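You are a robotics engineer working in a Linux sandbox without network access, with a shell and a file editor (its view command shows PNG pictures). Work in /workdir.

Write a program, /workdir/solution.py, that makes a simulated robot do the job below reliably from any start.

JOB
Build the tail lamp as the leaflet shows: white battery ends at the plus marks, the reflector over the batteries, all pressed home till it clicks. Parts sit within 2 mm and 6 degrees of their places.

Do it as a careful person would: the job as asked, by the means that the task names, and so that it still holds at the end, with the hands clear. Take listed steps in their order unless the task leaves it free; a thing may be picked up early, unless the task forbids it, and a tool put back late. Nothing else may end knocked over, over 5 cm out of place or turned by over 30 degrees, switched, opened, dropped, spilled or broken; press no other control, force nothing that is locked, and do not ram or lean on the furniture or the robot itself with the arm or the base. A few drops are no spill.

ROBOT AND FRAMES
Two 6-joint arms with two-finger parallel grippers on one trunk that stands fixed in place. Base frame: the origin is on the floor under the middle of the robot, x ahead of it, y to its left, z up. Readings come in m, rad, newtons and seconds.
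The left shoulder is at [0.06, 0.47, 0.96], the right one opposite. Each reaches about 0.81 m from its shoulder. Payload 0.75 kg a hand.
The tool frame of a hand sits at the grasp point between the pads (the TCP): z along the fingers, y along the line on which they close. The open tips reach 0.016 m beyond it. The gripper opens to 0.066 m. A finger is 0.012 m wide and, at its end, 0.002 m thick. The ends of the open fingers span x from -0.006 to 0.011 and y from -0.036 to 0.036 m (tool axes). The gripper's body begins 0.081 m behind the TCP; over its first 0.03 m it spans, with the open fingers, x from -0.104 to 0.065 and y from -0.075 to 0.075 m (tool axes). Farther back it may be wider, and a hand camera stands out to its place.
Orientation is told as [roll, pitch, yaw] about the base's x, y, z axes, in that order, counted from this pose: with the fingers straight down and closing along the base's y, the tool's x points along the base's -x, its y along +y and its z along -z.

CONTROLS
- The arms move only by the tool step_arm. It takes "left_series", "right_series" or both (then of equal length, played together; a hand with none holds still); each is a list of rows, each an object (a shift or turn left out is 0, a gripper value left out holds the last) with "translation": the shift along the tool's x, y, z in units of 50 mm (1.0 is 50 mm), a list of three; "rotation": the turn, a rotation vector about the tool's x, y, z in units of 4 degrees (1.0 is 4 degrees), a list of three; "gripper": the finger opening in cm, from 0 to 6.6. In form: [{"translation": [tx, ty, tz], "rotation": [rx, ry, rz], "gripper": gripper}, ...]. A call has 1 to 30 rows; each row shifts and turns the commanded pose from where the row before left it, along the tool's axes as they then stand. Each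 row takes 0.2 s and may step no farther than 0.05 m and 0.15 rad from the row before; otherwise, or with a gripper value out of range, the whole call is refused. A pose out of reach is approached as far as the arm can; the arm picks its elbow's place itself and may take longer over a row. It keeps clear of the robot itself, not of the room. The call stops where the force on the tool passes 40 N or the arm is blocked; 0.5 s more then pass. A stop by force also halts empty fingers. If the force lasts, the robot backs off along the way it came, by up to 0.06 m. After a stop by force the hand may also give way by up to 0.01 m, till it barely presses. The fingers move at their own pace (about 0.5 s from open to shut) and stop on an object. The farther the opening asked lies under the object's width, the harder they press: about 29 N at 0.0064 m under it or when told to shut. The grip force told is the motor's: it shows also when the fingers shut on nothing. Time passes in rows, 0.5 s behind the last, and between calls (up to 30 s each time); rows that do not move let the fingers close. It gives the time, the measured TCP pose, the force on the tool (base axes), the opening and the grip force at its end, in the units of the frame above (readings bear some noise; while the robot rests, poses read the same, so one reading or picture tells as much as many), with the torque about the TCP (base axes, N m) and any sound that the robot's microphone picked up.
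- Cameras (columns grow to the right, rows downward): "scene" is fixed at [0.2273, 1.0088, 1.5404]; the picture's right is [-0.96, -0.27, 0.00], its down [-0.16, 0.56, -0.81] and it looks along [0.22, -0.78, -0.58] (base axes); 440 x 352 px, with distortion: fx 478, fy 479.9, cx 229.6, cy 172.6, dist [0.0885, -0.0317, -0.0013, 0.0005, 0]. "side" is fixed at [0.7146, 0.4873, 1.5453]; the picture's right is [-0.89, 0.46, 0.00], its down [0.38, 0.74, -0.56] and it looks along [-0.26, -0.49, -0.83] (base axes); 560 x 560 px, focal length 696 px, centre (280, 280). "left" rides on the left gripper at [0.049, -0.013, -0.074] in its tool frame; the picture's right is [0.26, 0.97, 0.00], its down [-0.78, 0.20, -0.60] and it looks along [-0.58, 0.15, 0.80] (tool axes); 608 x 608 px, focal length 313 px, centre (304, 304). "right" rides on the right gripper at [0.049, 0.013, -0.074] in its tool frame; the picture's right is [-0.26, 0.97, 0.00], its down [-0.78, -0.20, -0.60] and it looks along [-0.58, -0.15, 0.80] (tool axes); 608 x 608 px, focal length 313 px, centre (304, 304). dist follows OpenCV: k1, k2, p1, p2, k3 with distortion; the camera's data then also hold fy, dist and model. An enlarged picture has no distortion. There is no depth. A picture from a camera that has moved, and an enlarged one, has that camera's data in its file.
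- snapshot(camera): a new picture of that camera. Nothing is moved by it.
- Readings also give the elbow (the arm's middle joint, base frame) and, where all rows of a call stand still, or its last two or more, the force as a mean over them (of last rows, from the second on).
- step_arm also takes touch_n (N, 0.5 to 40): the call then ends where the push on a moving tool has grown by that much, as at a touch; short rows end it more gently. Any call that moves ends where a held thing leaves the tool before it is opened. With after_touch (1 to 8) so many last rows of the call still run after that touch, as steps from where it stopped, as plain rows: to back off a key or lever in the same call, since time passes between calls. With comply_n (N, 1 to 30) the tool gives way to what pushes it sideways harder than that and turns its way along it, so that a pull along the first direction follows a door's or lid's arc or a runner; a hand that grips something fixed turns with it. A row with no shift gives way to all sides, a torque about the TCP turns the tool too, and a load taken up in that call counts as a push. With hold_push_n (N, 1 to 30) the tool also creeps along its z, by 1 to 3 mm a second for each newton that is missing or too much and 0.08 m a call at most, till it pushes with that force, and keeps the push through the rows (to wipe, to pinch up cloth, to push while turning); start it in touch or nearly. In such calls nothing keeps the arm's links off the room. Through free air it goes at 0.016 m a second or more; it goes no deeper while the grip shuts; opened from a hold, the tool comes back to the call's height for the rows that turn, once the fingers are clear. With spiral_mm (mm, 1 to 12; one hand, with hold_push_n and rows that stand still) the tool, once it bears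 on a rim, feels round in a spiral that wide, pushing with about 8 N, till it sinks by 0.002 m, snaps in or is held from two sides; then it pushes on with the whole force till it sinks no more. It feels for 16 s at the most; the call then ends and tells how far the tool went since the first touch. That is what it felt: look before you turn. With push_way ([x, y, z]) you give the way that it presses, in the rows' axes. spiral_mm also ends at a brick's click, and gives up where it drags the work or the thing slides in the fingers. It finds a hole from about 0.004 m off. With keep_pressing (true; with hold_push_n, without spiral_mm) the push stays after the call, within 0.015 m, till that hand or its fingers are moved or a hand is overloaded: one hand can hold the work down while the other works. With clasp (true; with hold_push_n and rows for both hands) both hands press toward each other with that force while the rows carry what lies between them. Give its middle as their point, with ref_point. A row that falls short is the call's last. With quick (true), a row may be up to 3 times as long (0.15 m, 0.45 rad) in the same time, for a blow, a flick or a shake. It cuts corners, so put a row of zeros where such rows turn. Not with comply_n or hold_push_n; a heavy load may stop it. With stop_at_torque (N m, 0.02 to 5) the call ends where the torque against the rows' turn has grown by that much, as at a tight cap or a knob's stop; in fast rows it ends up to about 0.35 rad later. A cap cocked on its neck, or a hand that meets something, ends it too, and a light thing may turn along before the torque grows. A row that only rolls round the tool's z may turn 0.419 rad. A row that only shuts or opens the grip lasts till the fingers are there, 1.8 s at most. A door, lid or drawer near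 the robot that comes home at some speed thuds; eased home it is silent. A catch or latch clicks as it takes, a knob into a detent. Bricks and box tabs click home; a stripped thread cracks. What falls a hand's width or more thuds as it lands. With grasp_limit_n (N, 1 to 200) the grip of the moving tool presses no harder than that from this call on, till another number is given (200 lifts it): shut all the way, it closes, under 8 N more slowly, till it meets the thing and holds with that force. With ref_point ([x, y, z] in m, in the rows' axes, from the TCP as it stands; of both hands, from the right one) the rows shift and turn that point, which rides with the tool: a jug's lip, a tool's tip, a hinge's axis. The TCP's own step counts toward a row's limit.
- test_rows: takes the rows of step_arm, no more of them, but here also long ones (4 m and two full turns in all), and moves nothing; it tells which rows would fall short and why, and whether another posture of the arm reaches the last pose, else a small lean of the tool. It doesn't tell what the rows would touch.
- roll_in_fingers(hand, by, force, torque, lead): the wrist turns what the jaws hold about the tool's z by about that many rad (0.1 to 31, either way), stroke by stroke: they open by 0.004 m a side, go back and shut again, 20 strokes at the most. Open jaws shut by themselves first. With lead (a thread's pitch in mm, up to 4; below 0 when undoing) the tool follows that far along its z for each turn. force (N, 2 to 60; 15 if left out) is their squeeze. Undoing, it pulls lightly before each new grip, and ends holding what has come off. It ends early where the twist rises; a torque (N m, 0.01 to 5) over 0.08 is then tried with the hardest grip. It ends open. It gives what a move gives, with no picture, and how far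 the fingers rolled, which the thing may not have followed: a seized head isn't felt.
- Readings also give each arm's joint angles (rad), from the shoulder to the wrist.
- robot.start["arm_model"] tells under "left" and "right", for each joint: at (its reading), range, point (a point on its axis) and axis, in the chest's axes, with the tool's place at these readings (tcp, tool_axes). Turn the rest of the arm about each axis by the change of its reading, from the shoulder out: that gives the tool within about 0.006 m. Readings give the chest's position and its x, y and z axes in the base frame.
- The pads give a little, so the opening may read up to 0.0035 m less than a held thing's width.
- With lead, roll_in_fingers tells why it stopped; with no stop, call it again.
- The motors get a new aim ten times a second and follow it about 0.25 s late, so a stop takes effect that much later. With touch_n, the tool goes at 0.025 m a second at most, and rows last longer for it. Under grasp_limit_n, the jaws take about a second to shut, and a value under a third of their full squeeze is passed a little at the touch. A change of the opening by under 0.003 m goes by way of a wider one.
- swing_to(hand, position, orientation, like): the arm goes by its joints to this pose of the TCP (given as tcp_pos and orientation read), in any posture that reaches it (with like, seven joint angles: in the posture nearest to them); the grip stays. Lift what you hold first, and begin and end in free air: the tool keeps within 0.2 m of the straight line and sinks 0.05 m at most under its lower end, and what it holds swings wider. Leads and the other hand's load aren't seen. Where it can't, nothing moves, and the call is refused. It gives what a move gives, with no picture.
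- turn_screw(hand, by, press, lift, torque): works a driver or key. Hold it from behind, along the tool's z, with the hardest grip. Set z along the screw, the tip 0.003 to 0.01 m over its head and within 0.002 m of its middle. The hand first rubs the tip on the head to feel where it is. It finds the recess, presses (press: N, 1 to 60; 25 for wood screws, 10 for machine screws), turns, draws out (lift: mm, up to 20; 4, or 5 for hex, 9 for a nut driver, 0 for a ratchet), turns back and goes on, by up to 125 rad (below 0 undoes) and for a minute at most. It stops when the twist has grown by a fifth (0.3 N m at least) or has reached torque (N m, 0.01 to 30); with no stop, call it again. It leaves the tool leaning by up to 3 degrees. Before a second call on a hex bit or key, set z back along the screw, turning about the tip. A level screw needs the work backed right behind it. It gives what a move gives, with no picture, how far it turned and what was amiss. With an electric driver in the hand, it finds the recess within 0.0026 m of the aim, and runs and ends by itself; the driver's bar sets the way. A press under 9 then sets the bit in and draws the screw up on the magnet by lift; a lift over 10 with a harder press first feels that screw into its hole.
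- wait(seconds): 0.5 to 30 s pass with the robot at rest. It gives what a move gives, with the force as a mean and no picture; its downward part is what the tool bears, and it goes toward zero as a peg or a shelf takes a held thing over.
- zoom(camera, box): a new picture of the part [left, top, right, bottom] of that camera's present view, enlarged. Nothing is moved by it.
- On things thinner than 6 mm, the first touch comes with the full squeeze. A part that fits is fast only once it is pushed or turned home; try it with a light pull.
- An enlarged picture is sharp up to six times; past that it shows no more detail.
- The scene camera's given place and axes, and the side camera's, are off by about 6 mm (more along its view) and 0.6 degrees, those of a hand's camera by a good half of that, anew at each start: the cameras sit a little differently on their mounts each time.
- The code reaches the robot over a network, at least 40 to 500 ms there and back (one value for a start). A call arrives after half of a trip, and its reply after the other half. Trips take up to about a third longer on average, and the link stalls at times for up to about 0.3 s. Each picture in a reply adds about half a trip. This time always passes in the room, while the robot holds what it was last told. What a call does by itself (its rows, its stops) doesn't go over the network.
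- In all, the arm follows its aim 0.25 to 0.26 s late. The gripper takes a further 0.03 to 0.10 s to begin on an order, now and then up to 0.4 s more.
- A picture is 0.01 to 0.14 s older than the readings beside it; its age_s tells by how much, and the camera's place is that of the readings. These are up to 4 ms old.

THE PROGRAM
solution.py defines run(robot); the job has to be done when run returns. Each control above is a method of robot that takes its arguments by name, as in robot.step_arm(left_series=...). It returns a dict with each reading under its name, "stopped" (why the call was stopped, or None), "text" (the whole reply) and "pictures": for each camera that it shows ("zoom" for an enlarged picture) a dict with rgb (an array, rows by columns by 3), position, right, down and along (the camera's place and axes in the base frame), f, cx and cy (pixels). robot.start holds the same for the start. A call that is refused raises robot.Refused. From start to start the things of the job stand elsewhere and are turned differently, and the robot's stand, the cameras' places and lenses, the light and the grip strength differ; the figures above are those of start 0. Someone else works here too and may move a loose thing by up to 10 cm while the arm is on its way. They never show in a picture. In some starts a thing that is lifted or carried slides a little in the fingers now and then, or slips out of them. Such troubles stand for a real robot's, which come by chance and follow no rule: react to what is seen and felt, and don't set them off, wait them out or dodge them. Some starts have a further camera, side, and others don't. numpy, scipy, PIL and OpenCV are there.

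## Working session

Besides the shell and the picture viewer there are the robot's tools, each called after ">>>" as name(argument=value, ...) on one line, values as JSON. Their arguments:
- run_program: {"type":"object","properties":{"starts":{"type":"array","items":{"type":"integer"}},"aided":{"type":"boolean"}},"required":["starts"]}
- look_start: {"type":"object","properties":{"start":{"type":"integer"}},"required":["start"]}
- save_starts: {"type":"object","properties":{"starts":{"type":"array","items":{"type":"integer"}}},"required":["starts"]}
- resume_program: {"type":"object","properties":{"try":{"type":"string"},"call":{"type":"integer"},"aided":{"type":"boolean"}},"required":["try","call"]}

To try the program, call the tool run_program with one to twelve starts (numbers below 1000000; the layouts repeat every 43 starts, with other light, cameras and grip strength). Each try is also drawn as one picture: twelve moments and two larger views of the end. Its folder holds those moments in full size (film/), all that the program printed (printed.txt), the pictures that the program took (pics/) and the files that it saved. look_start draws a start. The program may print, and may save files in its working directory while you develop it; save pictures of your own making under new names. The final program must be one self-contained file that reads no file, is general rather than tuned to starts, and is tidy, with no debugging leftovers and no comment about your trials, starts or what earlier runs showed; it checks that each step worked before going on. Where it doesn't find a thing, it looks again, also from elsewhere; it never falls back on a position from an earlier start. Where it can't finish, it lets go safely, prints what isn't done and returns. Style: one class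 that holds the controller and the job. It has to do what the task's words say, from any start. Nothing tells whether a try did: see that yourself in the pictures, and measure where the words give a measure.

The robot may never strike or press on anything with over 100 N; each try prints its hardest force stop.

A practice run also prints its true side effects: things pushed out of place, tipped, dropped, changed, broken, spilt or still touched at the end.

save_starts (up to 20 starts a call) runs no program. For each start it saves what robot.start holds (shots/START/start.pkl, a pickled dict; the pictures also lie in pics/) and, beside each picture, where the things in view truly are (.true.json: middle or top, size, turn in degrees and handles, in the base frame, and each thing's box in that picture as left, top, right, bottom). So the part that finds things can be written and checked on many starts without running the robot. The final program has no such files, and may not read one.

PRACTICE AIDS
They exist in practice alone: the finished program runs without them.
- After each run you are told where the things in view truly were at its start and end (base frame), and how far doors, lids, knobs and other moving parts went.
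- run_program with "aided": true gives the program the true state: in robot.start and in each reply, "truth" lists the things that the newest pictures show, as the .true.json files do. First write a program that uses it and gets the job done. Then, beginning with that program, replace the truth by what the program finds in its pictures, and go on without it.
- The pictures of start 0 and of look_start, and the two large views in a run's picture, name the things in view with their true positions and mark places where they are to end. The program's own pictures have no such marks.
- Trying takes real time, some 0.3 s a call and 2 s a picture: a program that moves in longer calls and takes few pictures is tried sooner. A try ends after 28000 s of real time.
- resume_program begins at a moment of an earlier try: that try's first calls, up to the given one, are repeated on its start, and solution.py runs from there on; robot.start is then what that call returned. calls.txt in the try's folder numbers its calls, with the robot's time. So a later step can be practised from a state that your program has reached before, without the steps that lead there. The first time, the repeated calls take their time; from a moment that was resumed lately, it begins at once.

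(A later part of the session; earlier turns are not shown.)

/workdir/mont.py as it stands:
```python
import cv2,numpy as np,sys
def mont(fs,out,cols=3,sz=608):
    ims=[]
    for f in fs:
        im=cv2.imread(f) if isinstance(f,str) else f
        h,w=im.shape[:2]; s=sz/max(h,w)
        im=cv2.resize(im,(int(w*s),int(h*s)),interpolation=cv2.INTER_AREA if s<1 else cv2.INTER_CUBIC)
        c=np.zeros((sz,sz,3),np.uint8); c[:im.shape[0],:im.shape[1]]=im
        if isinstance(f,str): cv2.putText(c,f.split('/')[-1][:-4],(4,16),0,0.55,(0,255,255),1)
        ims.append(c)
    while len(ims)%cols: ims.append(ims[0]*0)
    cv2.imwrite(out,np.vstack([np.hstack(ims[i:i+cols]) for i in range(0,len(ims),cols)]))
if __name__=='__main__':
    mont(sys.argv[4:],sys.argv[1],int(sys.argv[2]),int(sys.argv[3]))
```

>>> run_program(starts=[32,33,34,35,36,37,38,39,40,41,42])

```text
start 32: the program ran to its end; ended at 701 s after 371 calls; force stops 0; side effects: none; picture: runs/037_start32/film.png
truly, at the start (base frame, m): lamp base middle [0.368, -0.01, 0.749], turned -90.0 degrees; mirror block middle [0.284, 0.047, 0.745], turned 146.0 degrees; white seal middle [0.449, 0.132, 0.759], turned -99.0 degrees; green battery middle [0.318, -0.192, 0.757], turned -95.0 degrees; green battery middle [0.363, -0.195, 0.757], turned 85.0 degrees; circuit board middle [0.372, 0.179, 0.763], turned -99.0 degrees; red lens middle [0.462, -0.125, 0.753], turned -79.0 degrees; red reflector middle [0.361, 0.116, 0.761], turned -99.0 degrees; ribbed board middle [0.34, -0.194, 0.748], turned -95.0 degrees; ribbed board middle [0.413, 0.138, 0.749], turned -99.0 degrees; leaflet middle [0.651, 0.077, 0.873], turned -91.0 degrees; dome nut middle [0.476, 0.333, 0.756],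 turned -90.0 degrees; amber reflector middle [0.58, 0.333, 0.78], turned 0.0 degrees; pedal end plate middle [0.526, 0.365, 0.759], turned -90.0 degrees; dome nut middle [0.476, 0.397, 0.756], turned -90.0 degrees; peg board middle [0.558, 0.365, 0.752], turned -90.0 degrees
truly, at the end (base frame, m): lamp base middle [0.302, -0.077, 0.749], turned -91.0 degrees; mirror block middle [0.302, -0.112, 0.759], turned -90.0 degrees; white seal middle [0.303, -0.077, 0.746], turned -90.0 degrees; green battery middle [0.316, -0.054, 0.755], turned -89.0 degrees; green battery middle [0.29, -0.054, 0.755], turned -89.0 degrees; circuit board middle [0.302, -0.106, 0.757], turned -90.0 degrees; red lens middle [0.302, -0.077, 0.761], turned -91.0 degrees; red reflector middle [0.303, -0.051, 0.775], turned -90.0 degrees; dome nut middle [0.476, 0.397, 0.756], turned -90.0 degrees; ribbed board middle [0.342, -0.193, 0.748], turned -95.0 degrees; dust cap middle [0.448, 0.52, 0.75], turned -90.0 degrees; dome nut middle [0.476, 0.333, 0.756], turned -90.0 degrees; pedal end plate middle [0.526, 0.365, 0.759], turned -90.0 degrees; amber reflector middle [0.58, 0.397, 0.78], turned 0.0 degrees; ribbed board middle [0.413, 0.138, 0.749], turned -99.0 degrees; peg board middle [0.558, 0.365, 0.752], turned -90.0 degrees
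Trouble: the lamp is not where it was.
The lamp is built.

start 33: the program ran to its end; ended at 677 s after 376 calls; force stops 0; side effects: none; picture: runs/037_start33/film.png
truly, at the start (base frame, m): lamp base middle [0.533, -0.054, 0.749], turned 130.0 degrees; mirror block middle [0.374, 0.116, 0.745], turned 11.0 degrees; white seal middle [0.559, 0.104, 0.759], turned -86.0 degrees; green battery middle [0.361, -0.158, 0.757], turned -111.0 degrees; green battery middle [0.403, -0.174, 0.757], turned 69.0 degrees; circuit board middle [0.473, 0.133, 0.763], turned -86.0 degrees; red lens middle [0.557, -0.208, 0.753], turned -157.0 degrees; red reflector middle [0.477, 0.069, 0.761], turned -86.0 degrees; ribbed board middle [0.523, 0.102, 0.749], turned -86.0 degrees; ribbed board middle [0.382, -0.166, 0.748], turned -111.0 degrees; dome nut middle [0.576, 0.283, 0.756], turned -90.0 degrees; pedal end plate middle [0.626, 0.315, 0.759], turned -90.0 degrees; amber reflector middle [0.68, 0.283, 0.78], turned 0.0 degrees
truly, at the end (base frame, m): lamp base middle [0.385, -0.016, 0.749], turned 118.0 degrees; mirror block middle [0.368, 0.014, 0.759], turned -62.0 degrees; white seal middle [0.385, -0.016, 0.746], turned -62.0 degrees; green battery middle [0.384, -0.042, 0.755], turned 118.0 degrees; green battery middle [0.407, -0.03, 0.754], turned 119.0 degrees; circuit board middle [0.371, 0.01, 0.757], turned 118.0 degrees; red lens middle [0.385, -0.016, 0.761], turned 118.0 degrees; red reflector middle [0.397, -0.039, 0.775], turned -62.0 degrees; ribbed board middle [0.382, -0.166, 0.748], turned -111.0 degrees; dust cap middle [0.548, 0.47, 0.75], turned -90.0 degrees; dome nut middle [0.576, 0.283, 0.756], turned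 -90.0 degrees; pedal end plate middle [0.626, 0.315, 0.759], turned -90.0 degrees
Trouble: the circuit board is not down in its place.
The lamp is built.

start 34: the program ran to its end; ended at 1993 s after 1167 calls; force stops 0; side effects: none; picture: runs/037_start34/film.png
truly, at the start (base frame, m): lamp base middle [0.307, 0.125, 0.749], turned -162.0 degrees; mirror block middle [0.265, -0.026, 0.745], turned 132.0 degrees; white seal middle [0.421, 0.3, 0.759], turned -113.0 degrees; green battery middle [0.325, 0.005, 0.757], turned -90.0 degrees; green battery middle [0.371, 0.005, 0.757], turned 90.0 degrees; circuit board middle [0.356, 0.364, 0.763], turned -113.0 degrees; red lens middle [0.477, 0.049, 0.753], turned 64.0 degrees; red reflector middle [0.331, 0.305, 0.761], turned -113.0 degrees; ribbed board middle [0.348, 0.005, 0.748], turned -90.0 degrees; ribbed board middle [0.387, 0.314, 0.749], turned -113.0 degrees; dome nut middle [0.526, 0.483, 0.756], turned -90.0 degrees; leaflet middle [0.704, 0.218, 0.873], turned -88.0 degrees
truly, at the end (base frame, m): lamp base middle [0.281, 0.146, 0.749], turned -165.0 degrees; mirror block middle [0.247, 0.138, 0.759], turned 15.0 degrees; white seal middle [0.281, 0.147, 0.746], turned 15.0 degrees; green battery middle [0.3, 0.164, 0.755], turned -165.0 degrees; green battery middle [0.307, 0.139, 0.755], turned -165.0 degrees; circuit board middle [0.253, 0.139, 0.757], turned -165.0 degrees; red lens middle [0.281, 0.146, 0.761], turned -165.0 degrees; red reflector middle [0.305, 0.152, 0.776], turned 15.0 degrees; ribbed board middle [0.388, 0.314, 0.749], turned -113.0 degrees; dome nut middle [0.526, 0.483, 0.756], turned -90.0 degrees; dome nut middle [0.526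, 0.547, 0.756], turned -90.0 degrees; pedal end plate middle [0.576, 0.515, 0.759], turned -90.0 degrees; dust cap middle [0.498, 0.67, 0.75], turned -90.0 degrees; amber reflector middle [0.63, 0.483, 0.78], turned 0.0 degrees; peg board middle [0.608, 0.515, 0.752], turned -90.0 degrees; amber reflector middle [0.63, 0.547, 0.78], turned 0.0 degrees
Trouble: the seal can't be made out on the lamp.
Trouble: the lens is not in the fingers.
Trouble: the reflector is not in the fingers.
Trouble: the reflector is not in the fingers.
Trouble: the fingers didn't close on the reflector.
Trouble: the reflector didn't go home.
Trouble: the reflector didn't go home.
Trouble: the reflector is not in the fingers.
Trouble: the reflector didn't go home.
Trouble: the reflector is not in the fingers.
Trouble: the reflector is not down in its place.
Trouble: the fingers didn't close on the reflector.
Giving up: the reflector could not be fitted.
Not done: reflector.

start 35: the program ran to its end; ended at 636 s after 319 calls; force stops 0; side effects: none; picture: runs/037_start35/film.png
truly, at the start (base frame, m): lamp base middle [0.444, 0.116, 0.749], turned 10.0 degrees; mirror block middle [0.263, 0.011, 0.745], turned -154.0 degrees; white seal middle [0.543, 0.259, 0.759], turned -78.0 degrees; green battery middle [0.33, -0.068, 0.757], turned -70.0 degrees; green battery middle [0.372, -0.053, 0.757], turned 110.0 degrees; circuit board middle [0.453, 0.274, 0.763], turned -78.0 degrees; red lens middle [0.52, -0.083, 0.753], turned -56.0 degrees; red reflector middle [0.467, 0.212, 0.761], turned -78.0 degrees; ribbed board middle [0.351, -0.06, 0.748], turned -70.0 degrees; ribbed board middle [0.508, 0.252, 0.749], turned -78.0 degrees; dome nut middle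 [0.526, 0.433, 0.756], turned -90.0 degrees; dome nut middle [0.526, 0.497, 0.756], turned -90.0 degrees; pedal end plate middle [0.576, 0.465, 0.759], turned -90.0 degrees; amber reflector middle [0.63, 0.433, 0.78], turned 0.0 degrees
truly, at the end (base frame, m): lamp base middle [0.453, 0.114, 0.749], turned 12.0 degrees; mirror block middle [0.487, 0.121, 0.759], turned -168.0 degrees; white seal middle [0.453, 0.114, 0.746], turned 12.0 degrees; green battery middle [0.427, 0.121, 0.755], turned 13.0 degrees; green battery middle [0.433, 0.096, 0.754], turned 11.0 degrees; circuit board middle [0.481, 0.12, 0.757], turned 12.0 degrees; red lens middle [0.453, 0.114, 0.761], turned 12.0 degrees; red reflector middle [0.427, 0.108, 0.775], turned -168.0 degrees; dome nut middle [0.526, 0.433, 0.756], turned -90.0 degrees; dome nut middle [0.526, 0.497, 0.756], turned -90.0 degrees; ribbed board middle [0.508, 0.252, 0.749], turned -78.0 degrees; pedal end plate middle [0.576, 0.465, 0.759], turned -90.0 degrees; dust cap middle [0.498, 0.62, 0.75], turned -90.0 degrees; ribbed board middle [0.352, -0.06, 0.748], turned -70.0 degrees; amber reflector middle [0.63, 0.433, 0.78], turned 0.0 degrees; peg board middle [0.608, 0.465, 0.752], turned -90.0 degrees
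The lamp is built.

start 36: the program ran to its end; ended at 564 s after 300 calls; force stops 0; side effects: none; picture: runs/037_start36/film.png
truly, at the start (base frame, m): lamp base middle [0.554, 0.136, 0.749], turned 177.0 degrees; mirror block middle [0.386, 0.109, 0.745], turned 127.0 degrees; white seal middle [0.542, 0.261, 0.759], turned -82.0 degrees; green battery middle [0.347, -0.03, 0.757], turned -100.0 degrees; green battery middle [0.391, -0.038, 0.757], turned 80.0 degrees; circuit board middle [0.454, 0.282, 0.763], turned -82.0 degrees; red lens middle [0.543, -0.015, 0.753], turned -97.0 degrees; red reflector middle [0.463, 0.219, 0.761], turned -82.0 degrees; ribbed board middle [0.369, -0.034, 0.748], turned -100.0 degrees; ribbed board middle [0.506, 0.256, 0.749], turned -82.0 degrees; dome nut middle [0.576, 0.433, 0.756], turned -90.0 degrees; dome nut middle [0.576, 0.497, 0.756], turned -90.0 degrees; pedal end plate middle [0.626, 0.465, 0.759], turned -90.0 degrees; amber reflector middle [0.68, 0.433, 0.78], turned 0.0 degrees; leaflet middle [0.787, 0.136, 0.873], turned -79.0 degrees; peg board middle [0.658, 0.465, 0.752], turned -90.0 degrees
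truly, at the end (base frame, m): lamp base middle [0.43, 0.083, 0.749], turned -142.0 degrees; mirror block middle [0.402, 0.061, 0.759], turned -141.0 degrees; white seal middle [0.429, 0.083, 0.746], turned 38.0 degrees; green battery middle [0.44, 0.107, 0.755], turned -142.0 degrees; green battery middle [0.456, 0.087, 0.755], turned -141.0 degrees; circuit board middle [0.407, 0.065, 0.757], turned -141.0 degrees; red lens middle [0.43, 0.083, 0.761], turned -142.0 degrees; red reflector middle [0.45, 0.099, 0.775], turned -141.0 degrees; ribbed board middle [0.506, 0.256, 0.749], turned -82.0 degrees; dome nut middle [0.576, 0.433, 0.756], turned -90.0 degrees; dome nut middle [0.576, 0.497, 0.756], turned -90.0 degrees; dust cap middle [0.548, 0.62, 0.75], turned -90.0 degrees; pedal end plate middle [0.626, 0.465, 0.759], turned -90.0 degrees; ribbed board middle [0.368, -0.034, 0.748], turned -100.0 degrees
The lamp is built.

start 37: the program ran to its end; ended at 927 s after 395 calls; force stops 0; side effects: none; picture: runs/037_start37/film.png
truly, at the start (base frame, m): lamp base middle [0.596, 0.178, 0.749], turned 96.0 degrees; mirror block middle [0.552, -0.002, 0.745], turned -109.0 degrees; white seal middle [0.442, 0.115, 0.759], turned -128.0 degrees; green battery middle [0.31, -0.112, 0.757], turned -74.0 degrees; green battery middle [0.353, -0.1, 0.757], turned 106.0 degrees; circuit board middle [0.397, 0.193, 0.763], turned -128.0 degrees; red lens middle [0.503, -0.106, 0.753], turned 103.0 degrees; red reflector middle [0.357, 0.143, 0.761], turned -128.0 degrees; ribbed board middle [0.413, 0.137, 0.749], turned -128.0 degrees; ribbed board middle [0.331, -0.106, 0.748], turned -74.0 degrees; dome nut middle [0.576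, 0.383, 0.756], turned -90.0 degrees; dome nut middle [0.576, 0.447, 0.756], turned -90.0 degrees; pedal end plate middle [0.626, 0.415, 0.759], turned -90.0 degrees; amber reflector middle [0.68, 0.383, 0.78], turned 0.0 degrees
truly, at the end (base frame, m): lamp base middle [0.352, 0.043, 0.749], turned 56.0 degrees; mirror block middle [0.371, 0.072, 0.759], turned -124.0 degrees; white seal middle [0.352, 0.043, 0.746], turned -124.0 degrees; green battery middle [0.328, 0.031, 0.754], turned 57.0 degrees; green battery middle [0.35, 0.017, 0.754], turned 57.0 degrees; circuit board middle [0.368, 0.067, 0.757], turned 55.0 degrees; red lens middle [0.352, 0.043, 0.761], turned 56.0 degrees; red reflector middle [0.337, 0.022, 0.775], turned -124.0 degrees; ribbed board middle [0.331, -0.106, 0.748], turned -74.0 degrees; ribbed board middle [0.418, 0.146, 0.749], turned -125.0 degrees; dome nut middle [0.576, 0.383, 0.756], turned -90.0 degrees; dome nut middle [0.576, 0.447, 0.756], turned -90.0 degrees; dust cap middle [0.548, 0.57, 0.75], turned -90.0 degrees; pedal end plate middle [0.626, 0.415, 0.759], turned -90.0 degrees
Trouble: the lens can't be made out from close by.
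Trouble: the lens is not where it was.
Trouble: the reflector is not in the fingers.
The lamp is built.

start 38: the program ran to its end; ended at 589 s after 303 calls; force stops 0; side effects: none; picture: runs/037_start38/film.png
truly, at the start (base frame, m): lamp base middle [0.333, -0.021, 0.749], turned -80.0 degrees; mirror block middle [0.23, -0.052, 0.745], turned -15.0 degrees; white seal middle [0.436, 0.131, 0.759], turned -93.0 degrees; green battery middle [0.316, -0.155, 0.757], turned -103.0 degrees; green battery middle [0.36, -0.166, 0.757], turned 77.0 degrees; circuit board middle [0.354, 0.169, 0.763], turned -93.0 degrees; red lens middle [0.492, -0.049, 0.753], turned -66.0 degrees; red reflector middle [0.351, 0.105, 0.761], turned -93.0 degrees; ribbed board middle [0.338, -0.16, 0.748], turned -103.0 degrees; ribbed board middle [0.4, 0.132, 0.749], turned -93.0 degrees; dome nut middle [0.476, 0.333, 0.756], turned -90.0 degrees; leaflet middle [0.682, -0.032, 0.873], turned -89.0 degrees; amber reflector middle [0.58, 0.333, 0.78], turned 0.0 degrees; pedal end plate middle [0.526, 0.365, 0.759], turned -90.0 degrees; dome nut middle [0.476, 0.397, 0.756], turned -90.0 degrees; peg board middle [0.558, 0.365, 0.752], turned -90.0 degrees
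truly, at the end (base frame, m): lamp base middle [0.332, -0.035, 0.749], turned -76.0 degrees; mirror block middle [0.34, -0.068, 0.759], turned -76.0 degrees; white seal middle [0.332, -0.035, 0.746], turned -76.0 degrees; green battery middle [0.339, -0.009, 0.754], turned -75.0 degrees; green battery middle [0.313, -0.015, 0.754], turned -76.0 degrees; circuit board middle [0.339, -0.063, 0.757], turned -76.0 degrees; red lens middle [0.332, -0.035, 0.761], turned -76.0 degrees; red reflector middle [0.326, -0.009, 0.775], turned -76.0 degrees; dome nut middle [0.476, 0.397, 0.756], turned -90.0 degrees; dome nut middle [0.476, 0.333, 0.756], turned -90.0 degrees; dust cap middle [0.448, 0.52, 0.75], turned -90.0 degrees; ribbed board middle [0.338, -0.16, 0.748], turned -103.0 degrees; pedal end plate middle [0.526, 0.365, 0.759], turned -90.0 degrees; ribbed board middle [0.4, 0.132, 0.749], turned -93.0 degrees; amber reflector middle [0.58, 0.397, 0.78], turned 0.0 degrees; peg board middle [0.558, 0.365, 0.752], turned -90.0 degrees
The lamp is built.

start 39: the program ran to its end; ended at 764 s after 367 calls; force stops 0; side effects: none; picture: runs/037_start39/film.png
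truly, at the start (base frame, m): lamp base middle [0.288, 0.008, 0.749], turned 73.0 degrees; mirror block middle [0.507, 0.162, 0.745], turned 102.0 degrees; white seal middle [0.413, 0.184, 0.759], turned -83.0 degrees; green battery middle [0.274, -0.109, 0.757], turned -93.0 degrees; green battery middle [0.32, -0.112, 0.757], turned 87.0 degrees; circuit board middle [0.326, 0.208, 0.763], turned -83.0 degrees; red lens middle [0.442, -0.036, 0.753], turned 144.0 degrees; red reflector middle [0.334, 0.144, 0.761], turned -83.0 degrees; ribbed board middle [0.378, 0.18, 0.749], turned -83.0 degrees; dome nut middle [0.526, 0.383, 0.756], turned -90.0 degrees; ribbed board middle [0.297, -0.11, 0.748], turned -93.0 degrees; amber reflector middle [0.63, 0.383, 0.78], turned 0.0 degrees; pedal end plate middle [0.576, 0.415, 0.759], turned -90.0 degrees; dome nut middle [0.526, 0.447, 0.756], turned -90.0 degrees; peg board middle [0.608, 0.415, 0.752], turned -90.0 degrees; amber reflector middle [0.63, 0.447, 0.78], turned 0.0 degrees
truly, at the end (base frame, m): lamp base middle [0.298, 0.028, 0.749], turned 119.0 degrees; mirror block middle [0.281, 0.058, 0.759], turned 119.0 degrees; white seal middle [0.298, 0.028, 0.746], turned -61.0 degrees; green battery middle [0.297, 0.001, 0.754], turned 119.0 degrees; green battery middle [0.32, 0.014, 0.755], turned 119.0 degrees; circuit board middle [0.284, 0.053, 0.757], turned 119.0 degrees; red lens middle [0.298, 0.028, 0.761], turned 119.0 degrees; red reflector middle [0.31, 0.005, 0.775], turned -61.0 degrees; ribbed board middle [0.378, 0.18, 0.749], turned -83.0 degrees; dome nut middle [0.526, 0.383, 0.756], turned -90.0 degrees; dome nut middle [0.526, 0.447, 0.756], turned -90.0 degrees; ribbed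 board middle [0.295, -0.11, 0.748], turned -93.0 degrees; dust cap middle [0.498, 0.57, 0.75], turned -90.0 degrees; pedal end plate middle [0.576, 0.415, 0.759], turned -90.0 degrees; peg board middle [0.608, 0.415, 0.752], turned -90.0 degrees; amber reflector middle [0.63, 0.383, 0.78], turned 0.0 degrees
Trouble: the reflector is not in the fingers.
Trouble: the fingers didn't close on the reflector.
The lamp is built.

start 40: the program ran to its end; ended at 830 s after 382 calls; force stops 0; side effects: none; picture: runs/037_start40/film.png
truly, at the start (base frame, m): lamp base middle [0.529, 0.152, 0.749], turned 10.0 degrees; mirror block middle [0.307, 0.168, 0.745], turned -147.0 degrees; white seal middle [0.457, 0.301, 0.759], turned -84.0 degrees; green battery middle [0.315, 0.082, 0.757], turned -82.0 degrees; green battery middle [0.36, 0.089, 0.757], turned 98.0 degrees; circuit board middle [0.37, 0.327, 0.763], turned -84.0 degrees; red lens middle [0.497, -0.005, 0.753], turned -99.0 degrees; red reflector middle [0.376, 0.263, 0.761], turned -84.0 degrees; ribbed board middle [0.421, 0.297, 0.749], turned -84.0 degrees; ribbed board middle [0.338, 0.086, 0.748], turned -82.0 degrees; dome nut middle [0.526, 0.483, 0.756], turned -90.0 degrees
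truly, at the end (base frame, m): lamp base middle [0.336, -0.001, 0.749], turned -161.0 degrees; mirror block middle [0.304, -0.013, 0.759], turned -161.0 degrees; white seal middle [0.336, -0.002, 0.746], turned 19.0 degrees; green battery middle [0.354, 0.018, 0.755], turned -161.0 degrees; green battery middle [0.362, -0.006, 0.755], turned -161.0 degrees; circuit board middle [0.309, -0.011, 0.757], turned -160.0 degrees; red lens middle [0.336, -0.001, 0.761], turned -161.0 degrees; red reflector middle [0.361, 0.007, 0.775], turned -162.0 degrees; ribbed board middle [0.421, 0.297, 0.749], turned -84.0 degrees; dome nut middle [0.526, 0.483, 0.756], turned -90.0 degrees; dome nut middle [0.526, 0.547, 0.756], turned -90.0 degrees; ribbed board middle [0.336, 0.085, 0.748], turned -82.0 degrees; pedal end plate middle [0.576, 0.515, 0.759], turned -90.0 degrees; dust cap middle [0.498, 0.67, 0.75], turned -90.0 degrees; amber reflector middle [0.63, 0.483, 0.78], turned 0.0 degrees; peg board middle [0.608, 0.515, 0.752], turned -90.0 degrees
The lamp is built.

start 41: the program ran to its end; ended at 766 s after 392 calls; force stops 0; side effects: none; picture: runs/037_start41/film.png
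truly, at the start (base frame, m): lamp base middle [0.325, 0.035, 0.749], turned -4.0 degrees; mirror block middle [0.252, 0.153, 0.745], turned -19.0 degrees; white seal middle [0.505, 0.209, 0.759], turned -90.0 degrees; green battery middle [0.311, -0.109, 0.757], turned -78.0 degrees; green battery middle [0.355, -0.1, 0.757], turned 102.0 degrees; circuit board middle [0.422, 0.244, 0.763], turned -90.0 degrees; red lens middle [0.479, -0.056, 0.753], turned -153.0 degrees; red reflector middle [0.421, 0.18, 0.761], turned -90.0 degrees; ribbed board middle [0.469, 0.21, 0.749], turned -90.0 degrees; ribbed board middle [0.333, -0.104, 0.748], turned -78.0 degrees; dome nut middle [0.526, 0.383, 0.756], turned -90.0 degrees; dome nut middle [0.526, 0.447, 0.756], turned -90.0 degrees; pedal end plate middle [0.576, 0.415, 0.759], turned -90.0 degrees; amber reflector middle [0.63, 0.383, 0.78], turned 0.0 degrees; leaflet middle [0.683, 0.046, 0.873], turned -95.0 degrees; peg board middle [0.608, 0.415, 0.752], turned -90.0 degrees
truly, at the end (base frame, m): lamp base middle [0.286, 0.016, 0.749], turned -21.0 degrees; mirror block middle [0.319, 0.004, 0.759], turned -20.0 degrees; white seal middle [0.286, 0.016, 0.746], turned -21.0 degrees; green battery middle [0.26, 0.012, 0.755], turned -21.0 degrees; green battery middle [0.269, 0.036, 0.755], turned -20.0 degrees; circuit board middle [0.313, 0.006, 0.757], turned -20.0 degrees; red lens middle [0.286, 0.016, 0.761], turned -20.0 degrees; red reflector middle [0.262, 0.025, 0.775], turned 160.0 degrees; dome nut middle [0.526, 0.383, 0.756], turned -90.0 degrees; dome nut middle [0.526, 0.447, 0.756], turned -90.0 degrees; ribbed board middle [0.47, 0.21, 0.749], turned -90.0 degrees; dust cap middle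 [0.498, 0.57, 0.75], turned -90.0 degrees; ribbed board middle [0.335, -0.104, 0.748], turned -78.0 degrees; pedal end plate middle [0.576, 0.415, 0.759], turned -90.0 degrees; peg board middle [0.608, 0.415, 0.752], turned -90.0 degrees; amber reflector middle [0.63, 0.383, 0.78], turned 0.0 degrees
Trouble: the battery is not in the fingers.
The lamp is built.

start 42: the program ran to its end; ended at 735 s after 344 calls; force stops 0; side effects: none; picture: runs/037_start42/film.png
truly, at the start (base frame, m): lamp base middle [0.369, 0.093, 0.749], turned 16.0 degrees; mirror block middle [0.491, 0.086, 0.745], turned 126.0 degrees; white seal middle [0.421, 0.275, 0.759], turned -53.0 degrees; green battery middle [0.26, -0.047, 0.757], turned -93.0 degrees; green battery middle [0.305, -0.049, 0.757], turned 87.0 degrees; circuit board middle [0.334, 0.252, 0.763], turned -53.0 degrees; red lens middle [0.499, -0.052, 0.753], turned 31.0 degrees; red reflector middle [0.372, 0.201, 0.761], turned -53.0 degrees; ribbed board middle [0.283, -0.048, 0.748], turned -93.0 degrees; ribbed board middle [0.393, 0.254, 0.749], turned -53.0 degrees; dome nut middle [0.526, 0.433, 0.756], turned -90.0 degrees; dome nut middle [0.526, 0.497, 0.756], turned -90.0 degrees; pedal end plate middle [0.576, 0.465, 0.759], turned -90.0 degrees; amber reflector middle [0.63, 0.433, 0.78], turned 0.0 degrees; peg board middle [0.608, 0.465, 0.752], turned -90.0 degrees; amber reflector middle [0.63, 0.497, 0.78], turned 0.0 degrees
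truly, at the end (base frame, m): lamp base middle [0.32, 0.074, 0.749], turned 17.0 degrees; mirror block middle [0.354, 0.083, 0.759], turned -164.0 degrees; white seal middle [0.321, 0.073, 0.746], turned 17.0 degrees; green battery middle [0.302, 0.055, 0.754], turned 16.0 degrees; green battery middle [0.295, 0.079, 0.755], turned 16.0 degrees; circuit board middle [0.348, 0.082, 0.757], turned 16.0 degrees; red lens middle [0.32, 0.074, 0.761], turned 17.0 degrees; red reflector middle [0.295, 0.066, 0.775], turned 17.0 degrees; ribbed board middle [0.393, 0.254, 0.749], turned -53.0 degrees; dome nut middle [0.526, 0.433, 0.756], turned -90.0 degrees; dome nut middle [0.526, 0.497, 0.756], turned -90.0 degrees; pedal end plate middle [0.576, 0.465, 0.759], turned -90.0 degrees; dust cap middle [0.498, 0.62, 0.75], turned -90.0 degrees; ribbed board middle [0.281, -0.048, 0.748], turned -93.0 degrees; amber reflector middle [0.63, 0.433, 0.78], turned 0.0 degrees; peg board middle [0.608, 0.465, 0.752], turned -90.0 degrees
Trouble: the base is not where it was.
The lamp is built.
```

```bash
cd /workdir; R=runs/037_start34; ls $R; cat $R/printed.txt | head -30; ls $R/pics/*.png | wc -l; ls $R/pics | grep png | sort -n | tail -175 | tr '\n' ' '; sed -n 380,390p $R/calls.txt
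```

```text
calls.txt
film
film.png
pics
printed.txt
solution.py
Trouble: the seal can't be made out on the lamp.
Trouble: the lens is not in the fingers.
Trouble: the reflector is not in the fingers.
Trouble: the reflector is not in the fingers.
Trouble: the fingers didn't close on the reflector.
Trouble: the reflector didn't go home.
Trouble: the reflector didn't go home.
Trouble: the reflector is not in the fingers.
Trouble: the reflector didn't go home.
Trouble: the reflector is not in the fingers.
Trouble: the reflector is not down in its place.
Trouble: the fingers didn't close on the reflector.
Giving up: the reflector could not be fitted.
Not done: reflector.
338
488_zoom.png 492_zoom.png 494_zoom.png 496_zoom.png 502_zoom.png 503_zoom.png 511_zoom.png 513_zoom.png 520_zoom.png 521_zoom.png 528_zoom.png 530_zoom.png 532_zoom.png 545_zoom.png 548_zoom.png 550_zoom.png 555_zoom.png 556_zoom.png 559_zoom.png 563_zoom.png 565_zoom.png 571_zoom.png 572_zoom.png 584_zoom.png 586_zoom.png 592_zoom.png 593_zoom.png 605_zoom.png 607_zoom.png 613_zoom.png 614_zoom.png 625_zoom.png 636_zoom.png 638_zoom.png 644_zoom.png 645_zoom.png 648_zoom.png 650_zoom.png 656_zoom.png 657_zoom.png 661_zoom.png 663_zoom.png 669_zoom.png 670_zoom.png 676_zoom.png 678_zoom.png 684_zoom.png 687_zoom.png 694_zoom.png 699_zoom.png 702_zoom.png 704_zoom.png 711_zoom.png 712_zoom.png 715_zoom.png 721_zoom.png 723_zoom.png 729_zoom.png 730_zoom.png 733_zoom.png 735_zoom.png 741_zoom.png 742_zoom.png 745_zoom.png 748_zoom.png 750_zoom.png 756_zoom.png 757_zoom.png 769_zoom.png 772_zoom.png 774_zoom.png 780_zoom.png 781_zoom.png 795_zoom.png 806_zoom.png 809_zoom.png 811_zoom.png 817_zoom.png 818_zoom.png 828_zoom.png 830_zoom.png 836_zoom.png 837_zoom.png 850_zoom.png 855_zoom.png 857_zoom.png 863_zoom.png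 866_zoom.png 873_zoom.png 878_zoom.png 880_zoom.png 882_zoom.png 887_zoom.png 888_zoom.png 890_zoom.png 899_zoom.png 901_zoom.png 907_zoom.png 908_zoom.png 917_zoom.png 919_zoom.png 925_zoom.png 926_zoom.png 933_zoom.png 935_zoom.png 942_zoom.png 943_zoom.png 948_zoom.png 956_zoom.png 958_zoom.png 964_zoom.png 965_zoom.png 967_zoom.png 970_zoom.png 976_zoom.png 978_zoom.png 984_zoom.png 985_zoom.png 994_zoom.png 996_zoom.png 998_zoom.png 1007_zoom.png 1008_zoom.png 1010_zoom.png 1022_zoom.png 1032_zoom.png 1034_zoom.png 1040_zoom.png 1041_zoom.png 1055_zoom.png 1057_zoom.png 1063_zoom.png 1064_zoom.png 1067_zoom.png 1069_zoom.png 1075_zoom.png 1076_zoom.png 1081_zoom.png 1083_zoom.png 1089_zoom.png 1090_zoom.png 1101_zoom.png 1104_zoom.png 1106_zoom.png 1112_zoom.png 1114_zoom.png 1119_zoom.png 1121_zoom.png 1127_zoom.png 1128_zoom.png 1133_zoom.png 1135_zoom.png 1141_zoom.png 1143_zoom.png 1150_zoom.png 1155_zoom.png 1158_zoom.png 1160_zoom.png 1164_zoom.png 1165_zoom.png 1172_left.png 1174_zoom.png 1176_left.png 1178_zoom.png 1180_zoom.png 1184_zoom.png 1185_zoom.png 1187_zoom.png 1193_zoom.png 1195_zoom.png 1201_zoom.png 1202_zoom.png 1216_zoom.png 1218_zoom.png 1220_zoom.png 380 723.9 s step_arm
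381 725.2 s step_arm
382 726.6 s step_arm
383 728.6 s step_arm
384 729.8 s step_arm
385 736.4 s step_arm
386 736.5 s zoom
387 741.1 s step_arm
388 741.2 s zoom
389 743.7 s step_arm
390 743.8 s zoom
```

View /workdir/runs/037_start34/film.png

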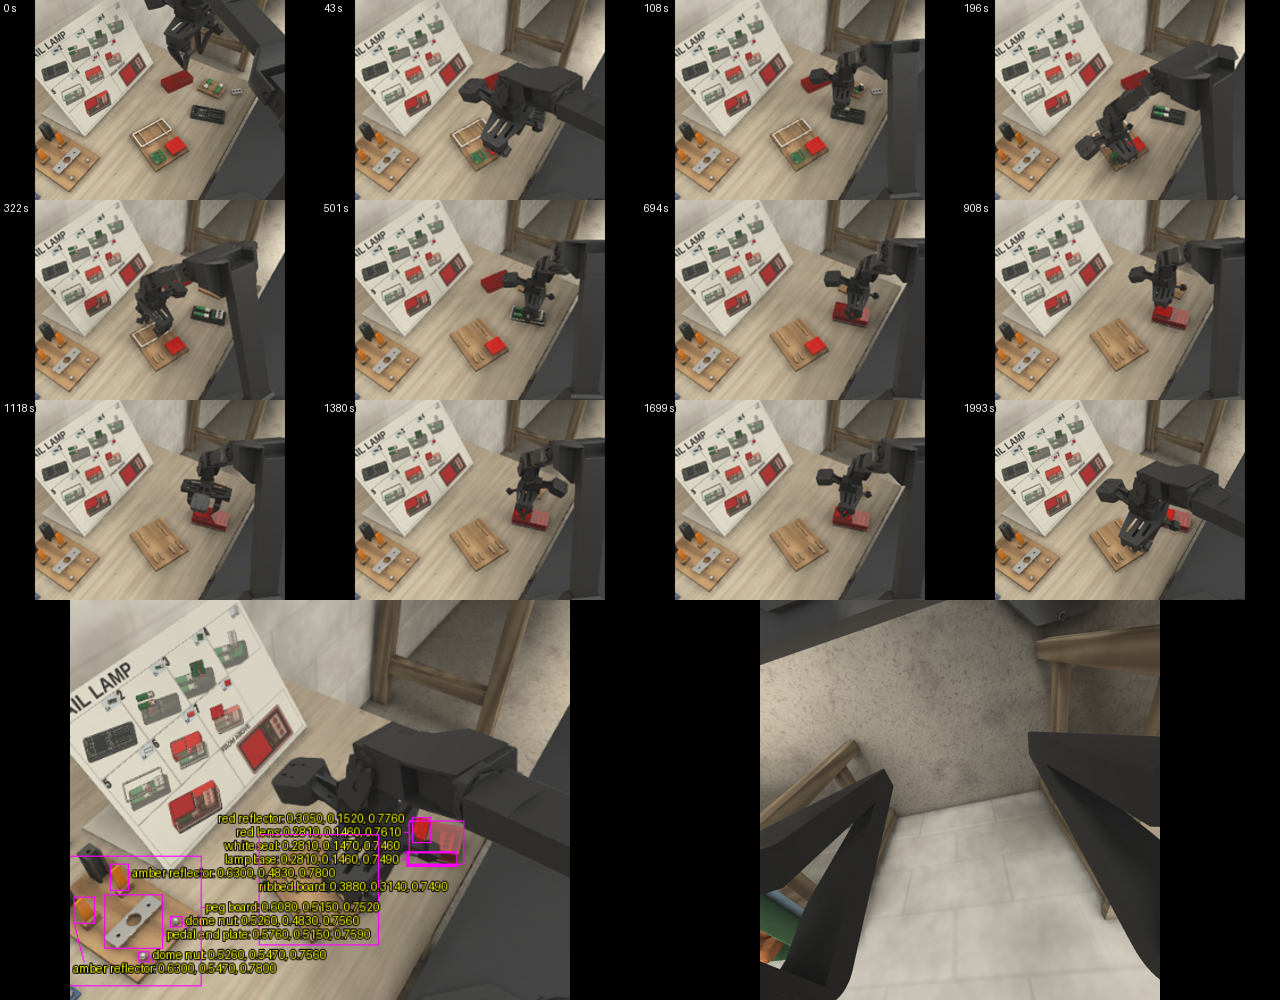

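```bash
cd /workdir; R=runs/037_start34/pics; ls $R | grep png | sort -n | tail -200 | head -26 | tr '\n' ' '; F=""; for n in $(ls $R | grep png | sort -n | tail -190 | head -20); do F="$F $R/$n"; done; python3 mont.py v/a.png 5 380 $F; F=""; for n in 555 556 571 572 644 645 711 712 729 730 817 818 887 888 1040 1041 1201 1202 1218 1220; do F="$F $R/${n}_zoom.png"; done; python3 mont.py v/b.png 5 380 $F
```

```text
433_zoom.png 435_zoom.png 437_zoom.png 445_zoom.png 451_left.png 452_zoom.png 453_zoom.png 454_zoom.png 455_zoom.png 456_zoom.png 459_left.png 460_zoom.png 461_zoom.png 462_zoom.png 463_zoom.png 465_left.png 468_right.png 469_zoom.png 470_zoom.png 472_right.png 474_right.png 477_zoom.png 479_zoom.png 481_zoom.png 486_zoom.png 488_zoom.png 
```

View /workdir/v/a.png

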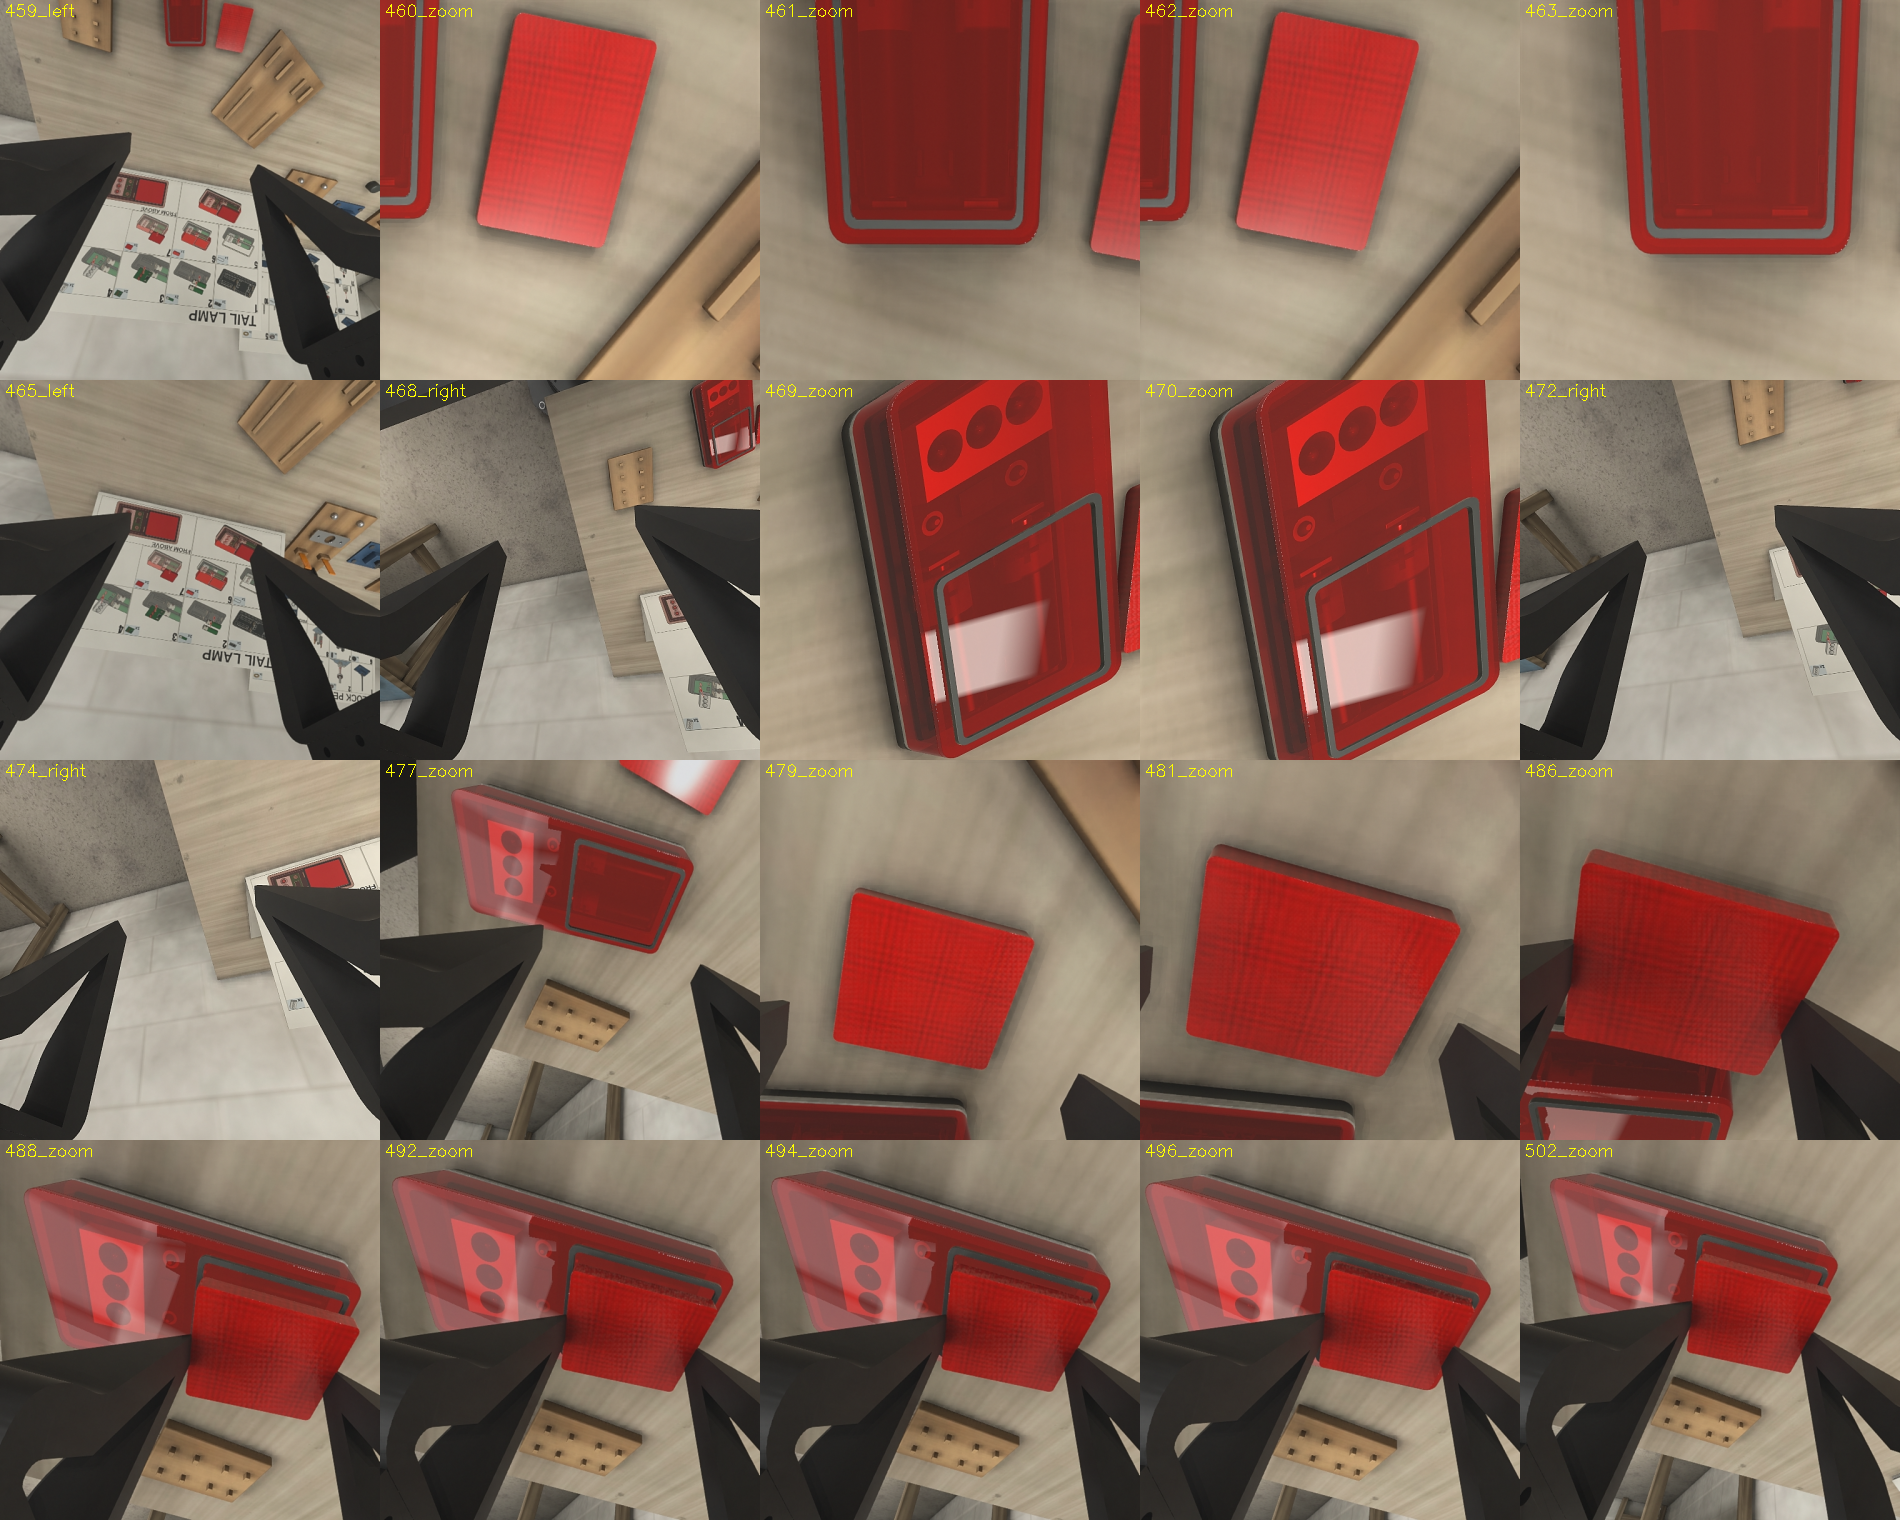

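View /workdir/v/b.png

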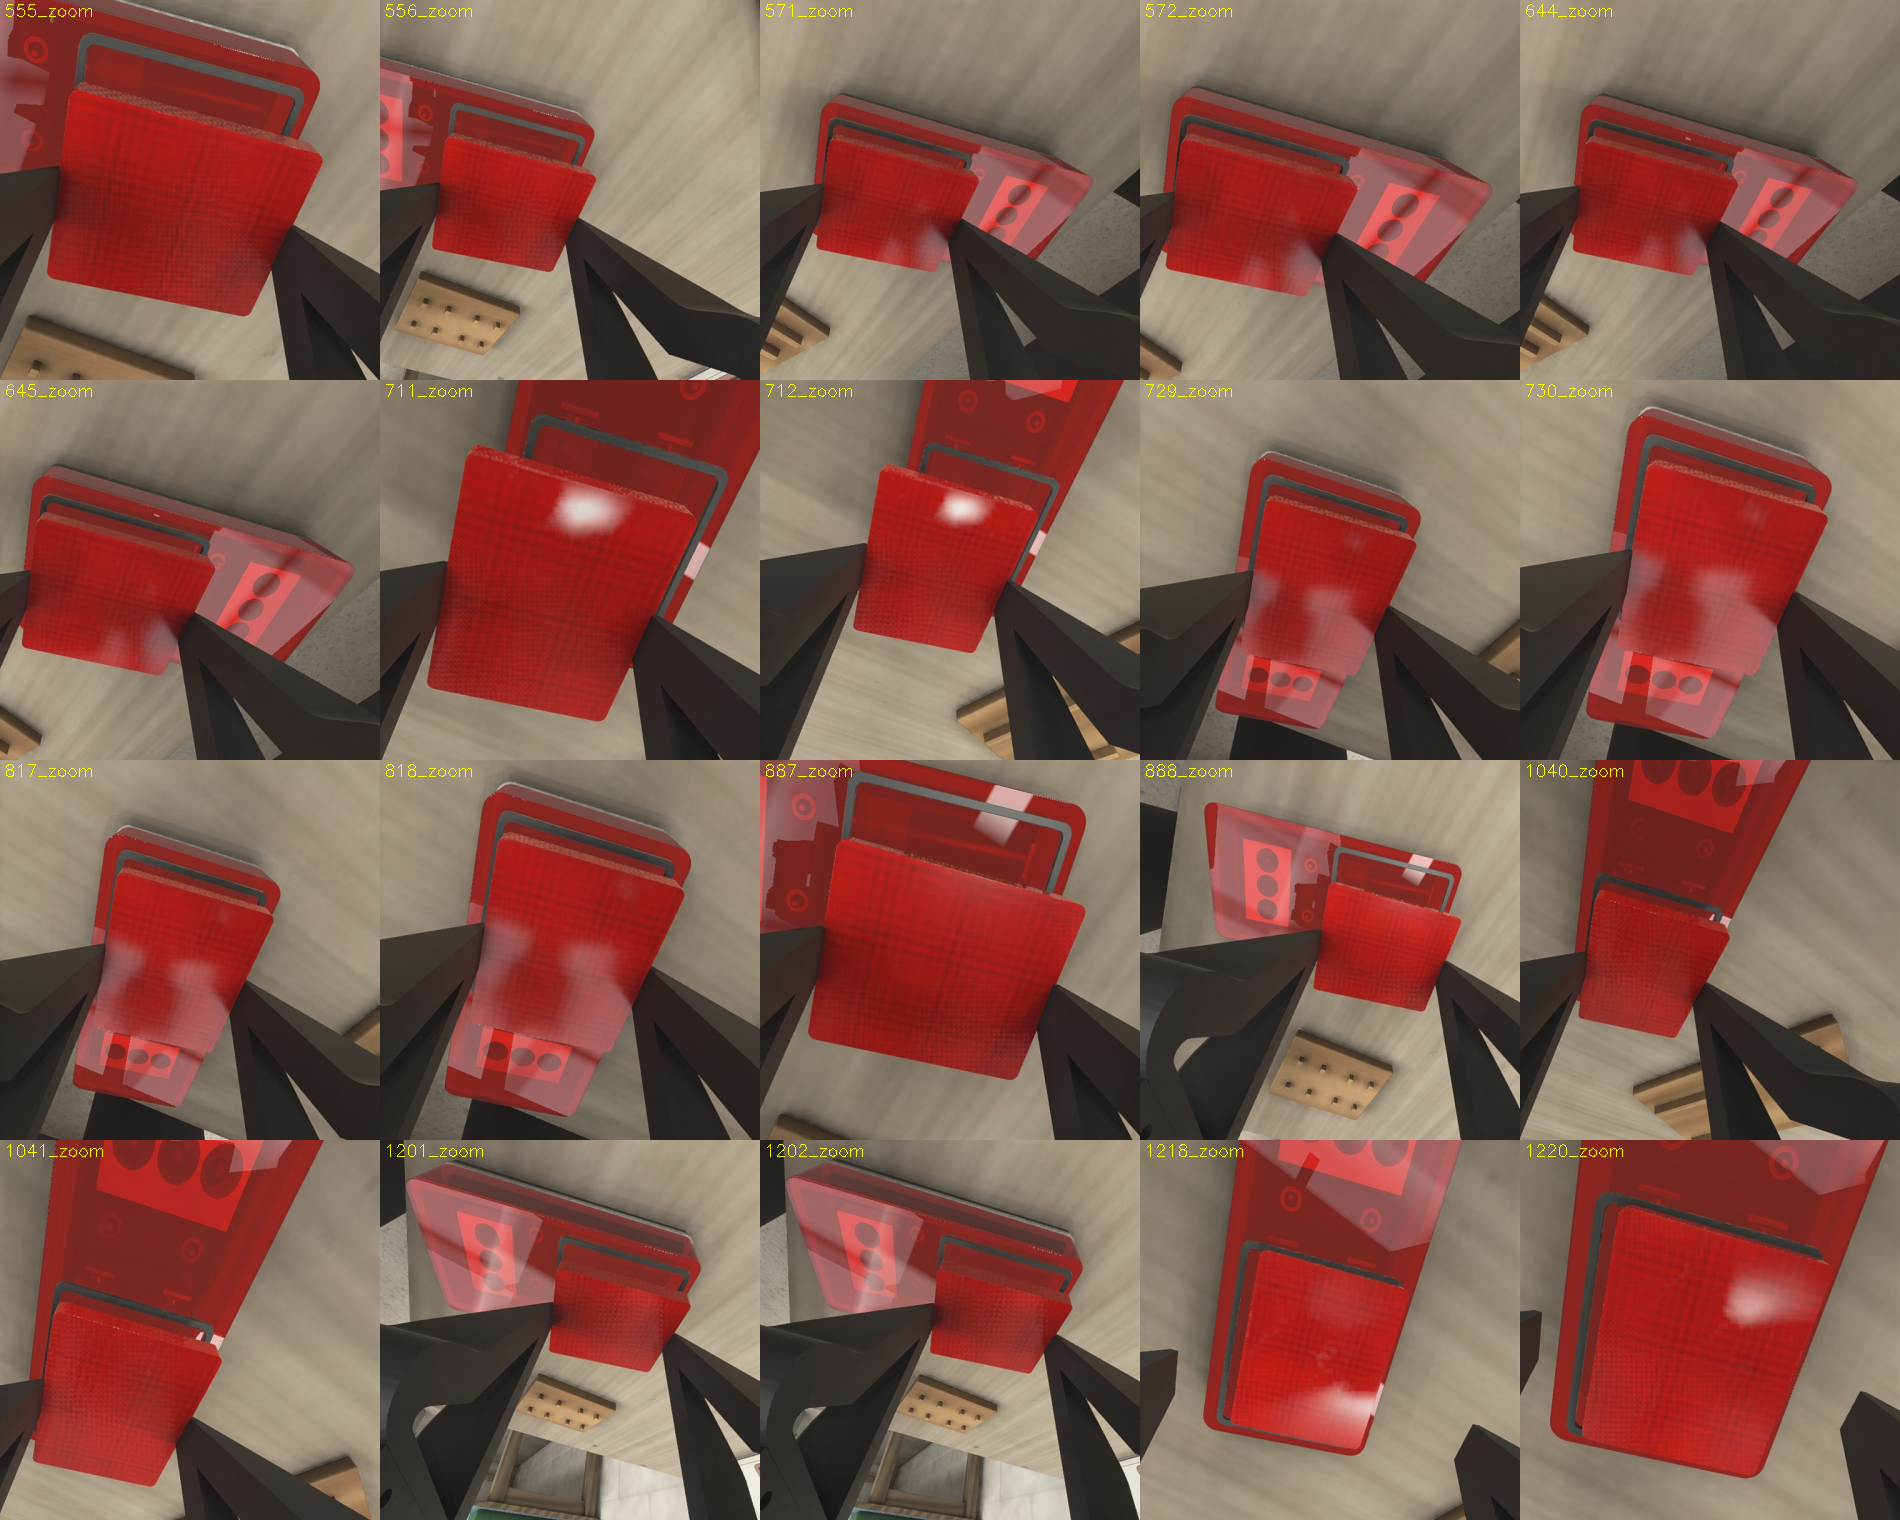

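```bash
cd /workdir; R=runs/037_start34/pics; python3 mont.py v/a.png 3 600 $R/437_zoom.png $R/445_zoom.png $R/451_left.png $R/481_zoom.png $R/486_zoom.png $R/550_zoom.png $R/704_zoom.png $R/882_zoom.png $R/1160_zoom.png; grep -v "step_arm$\|zoom$\|snapshot$" runs/037_start34/calls.txt | head
```

```text
(no output)
```

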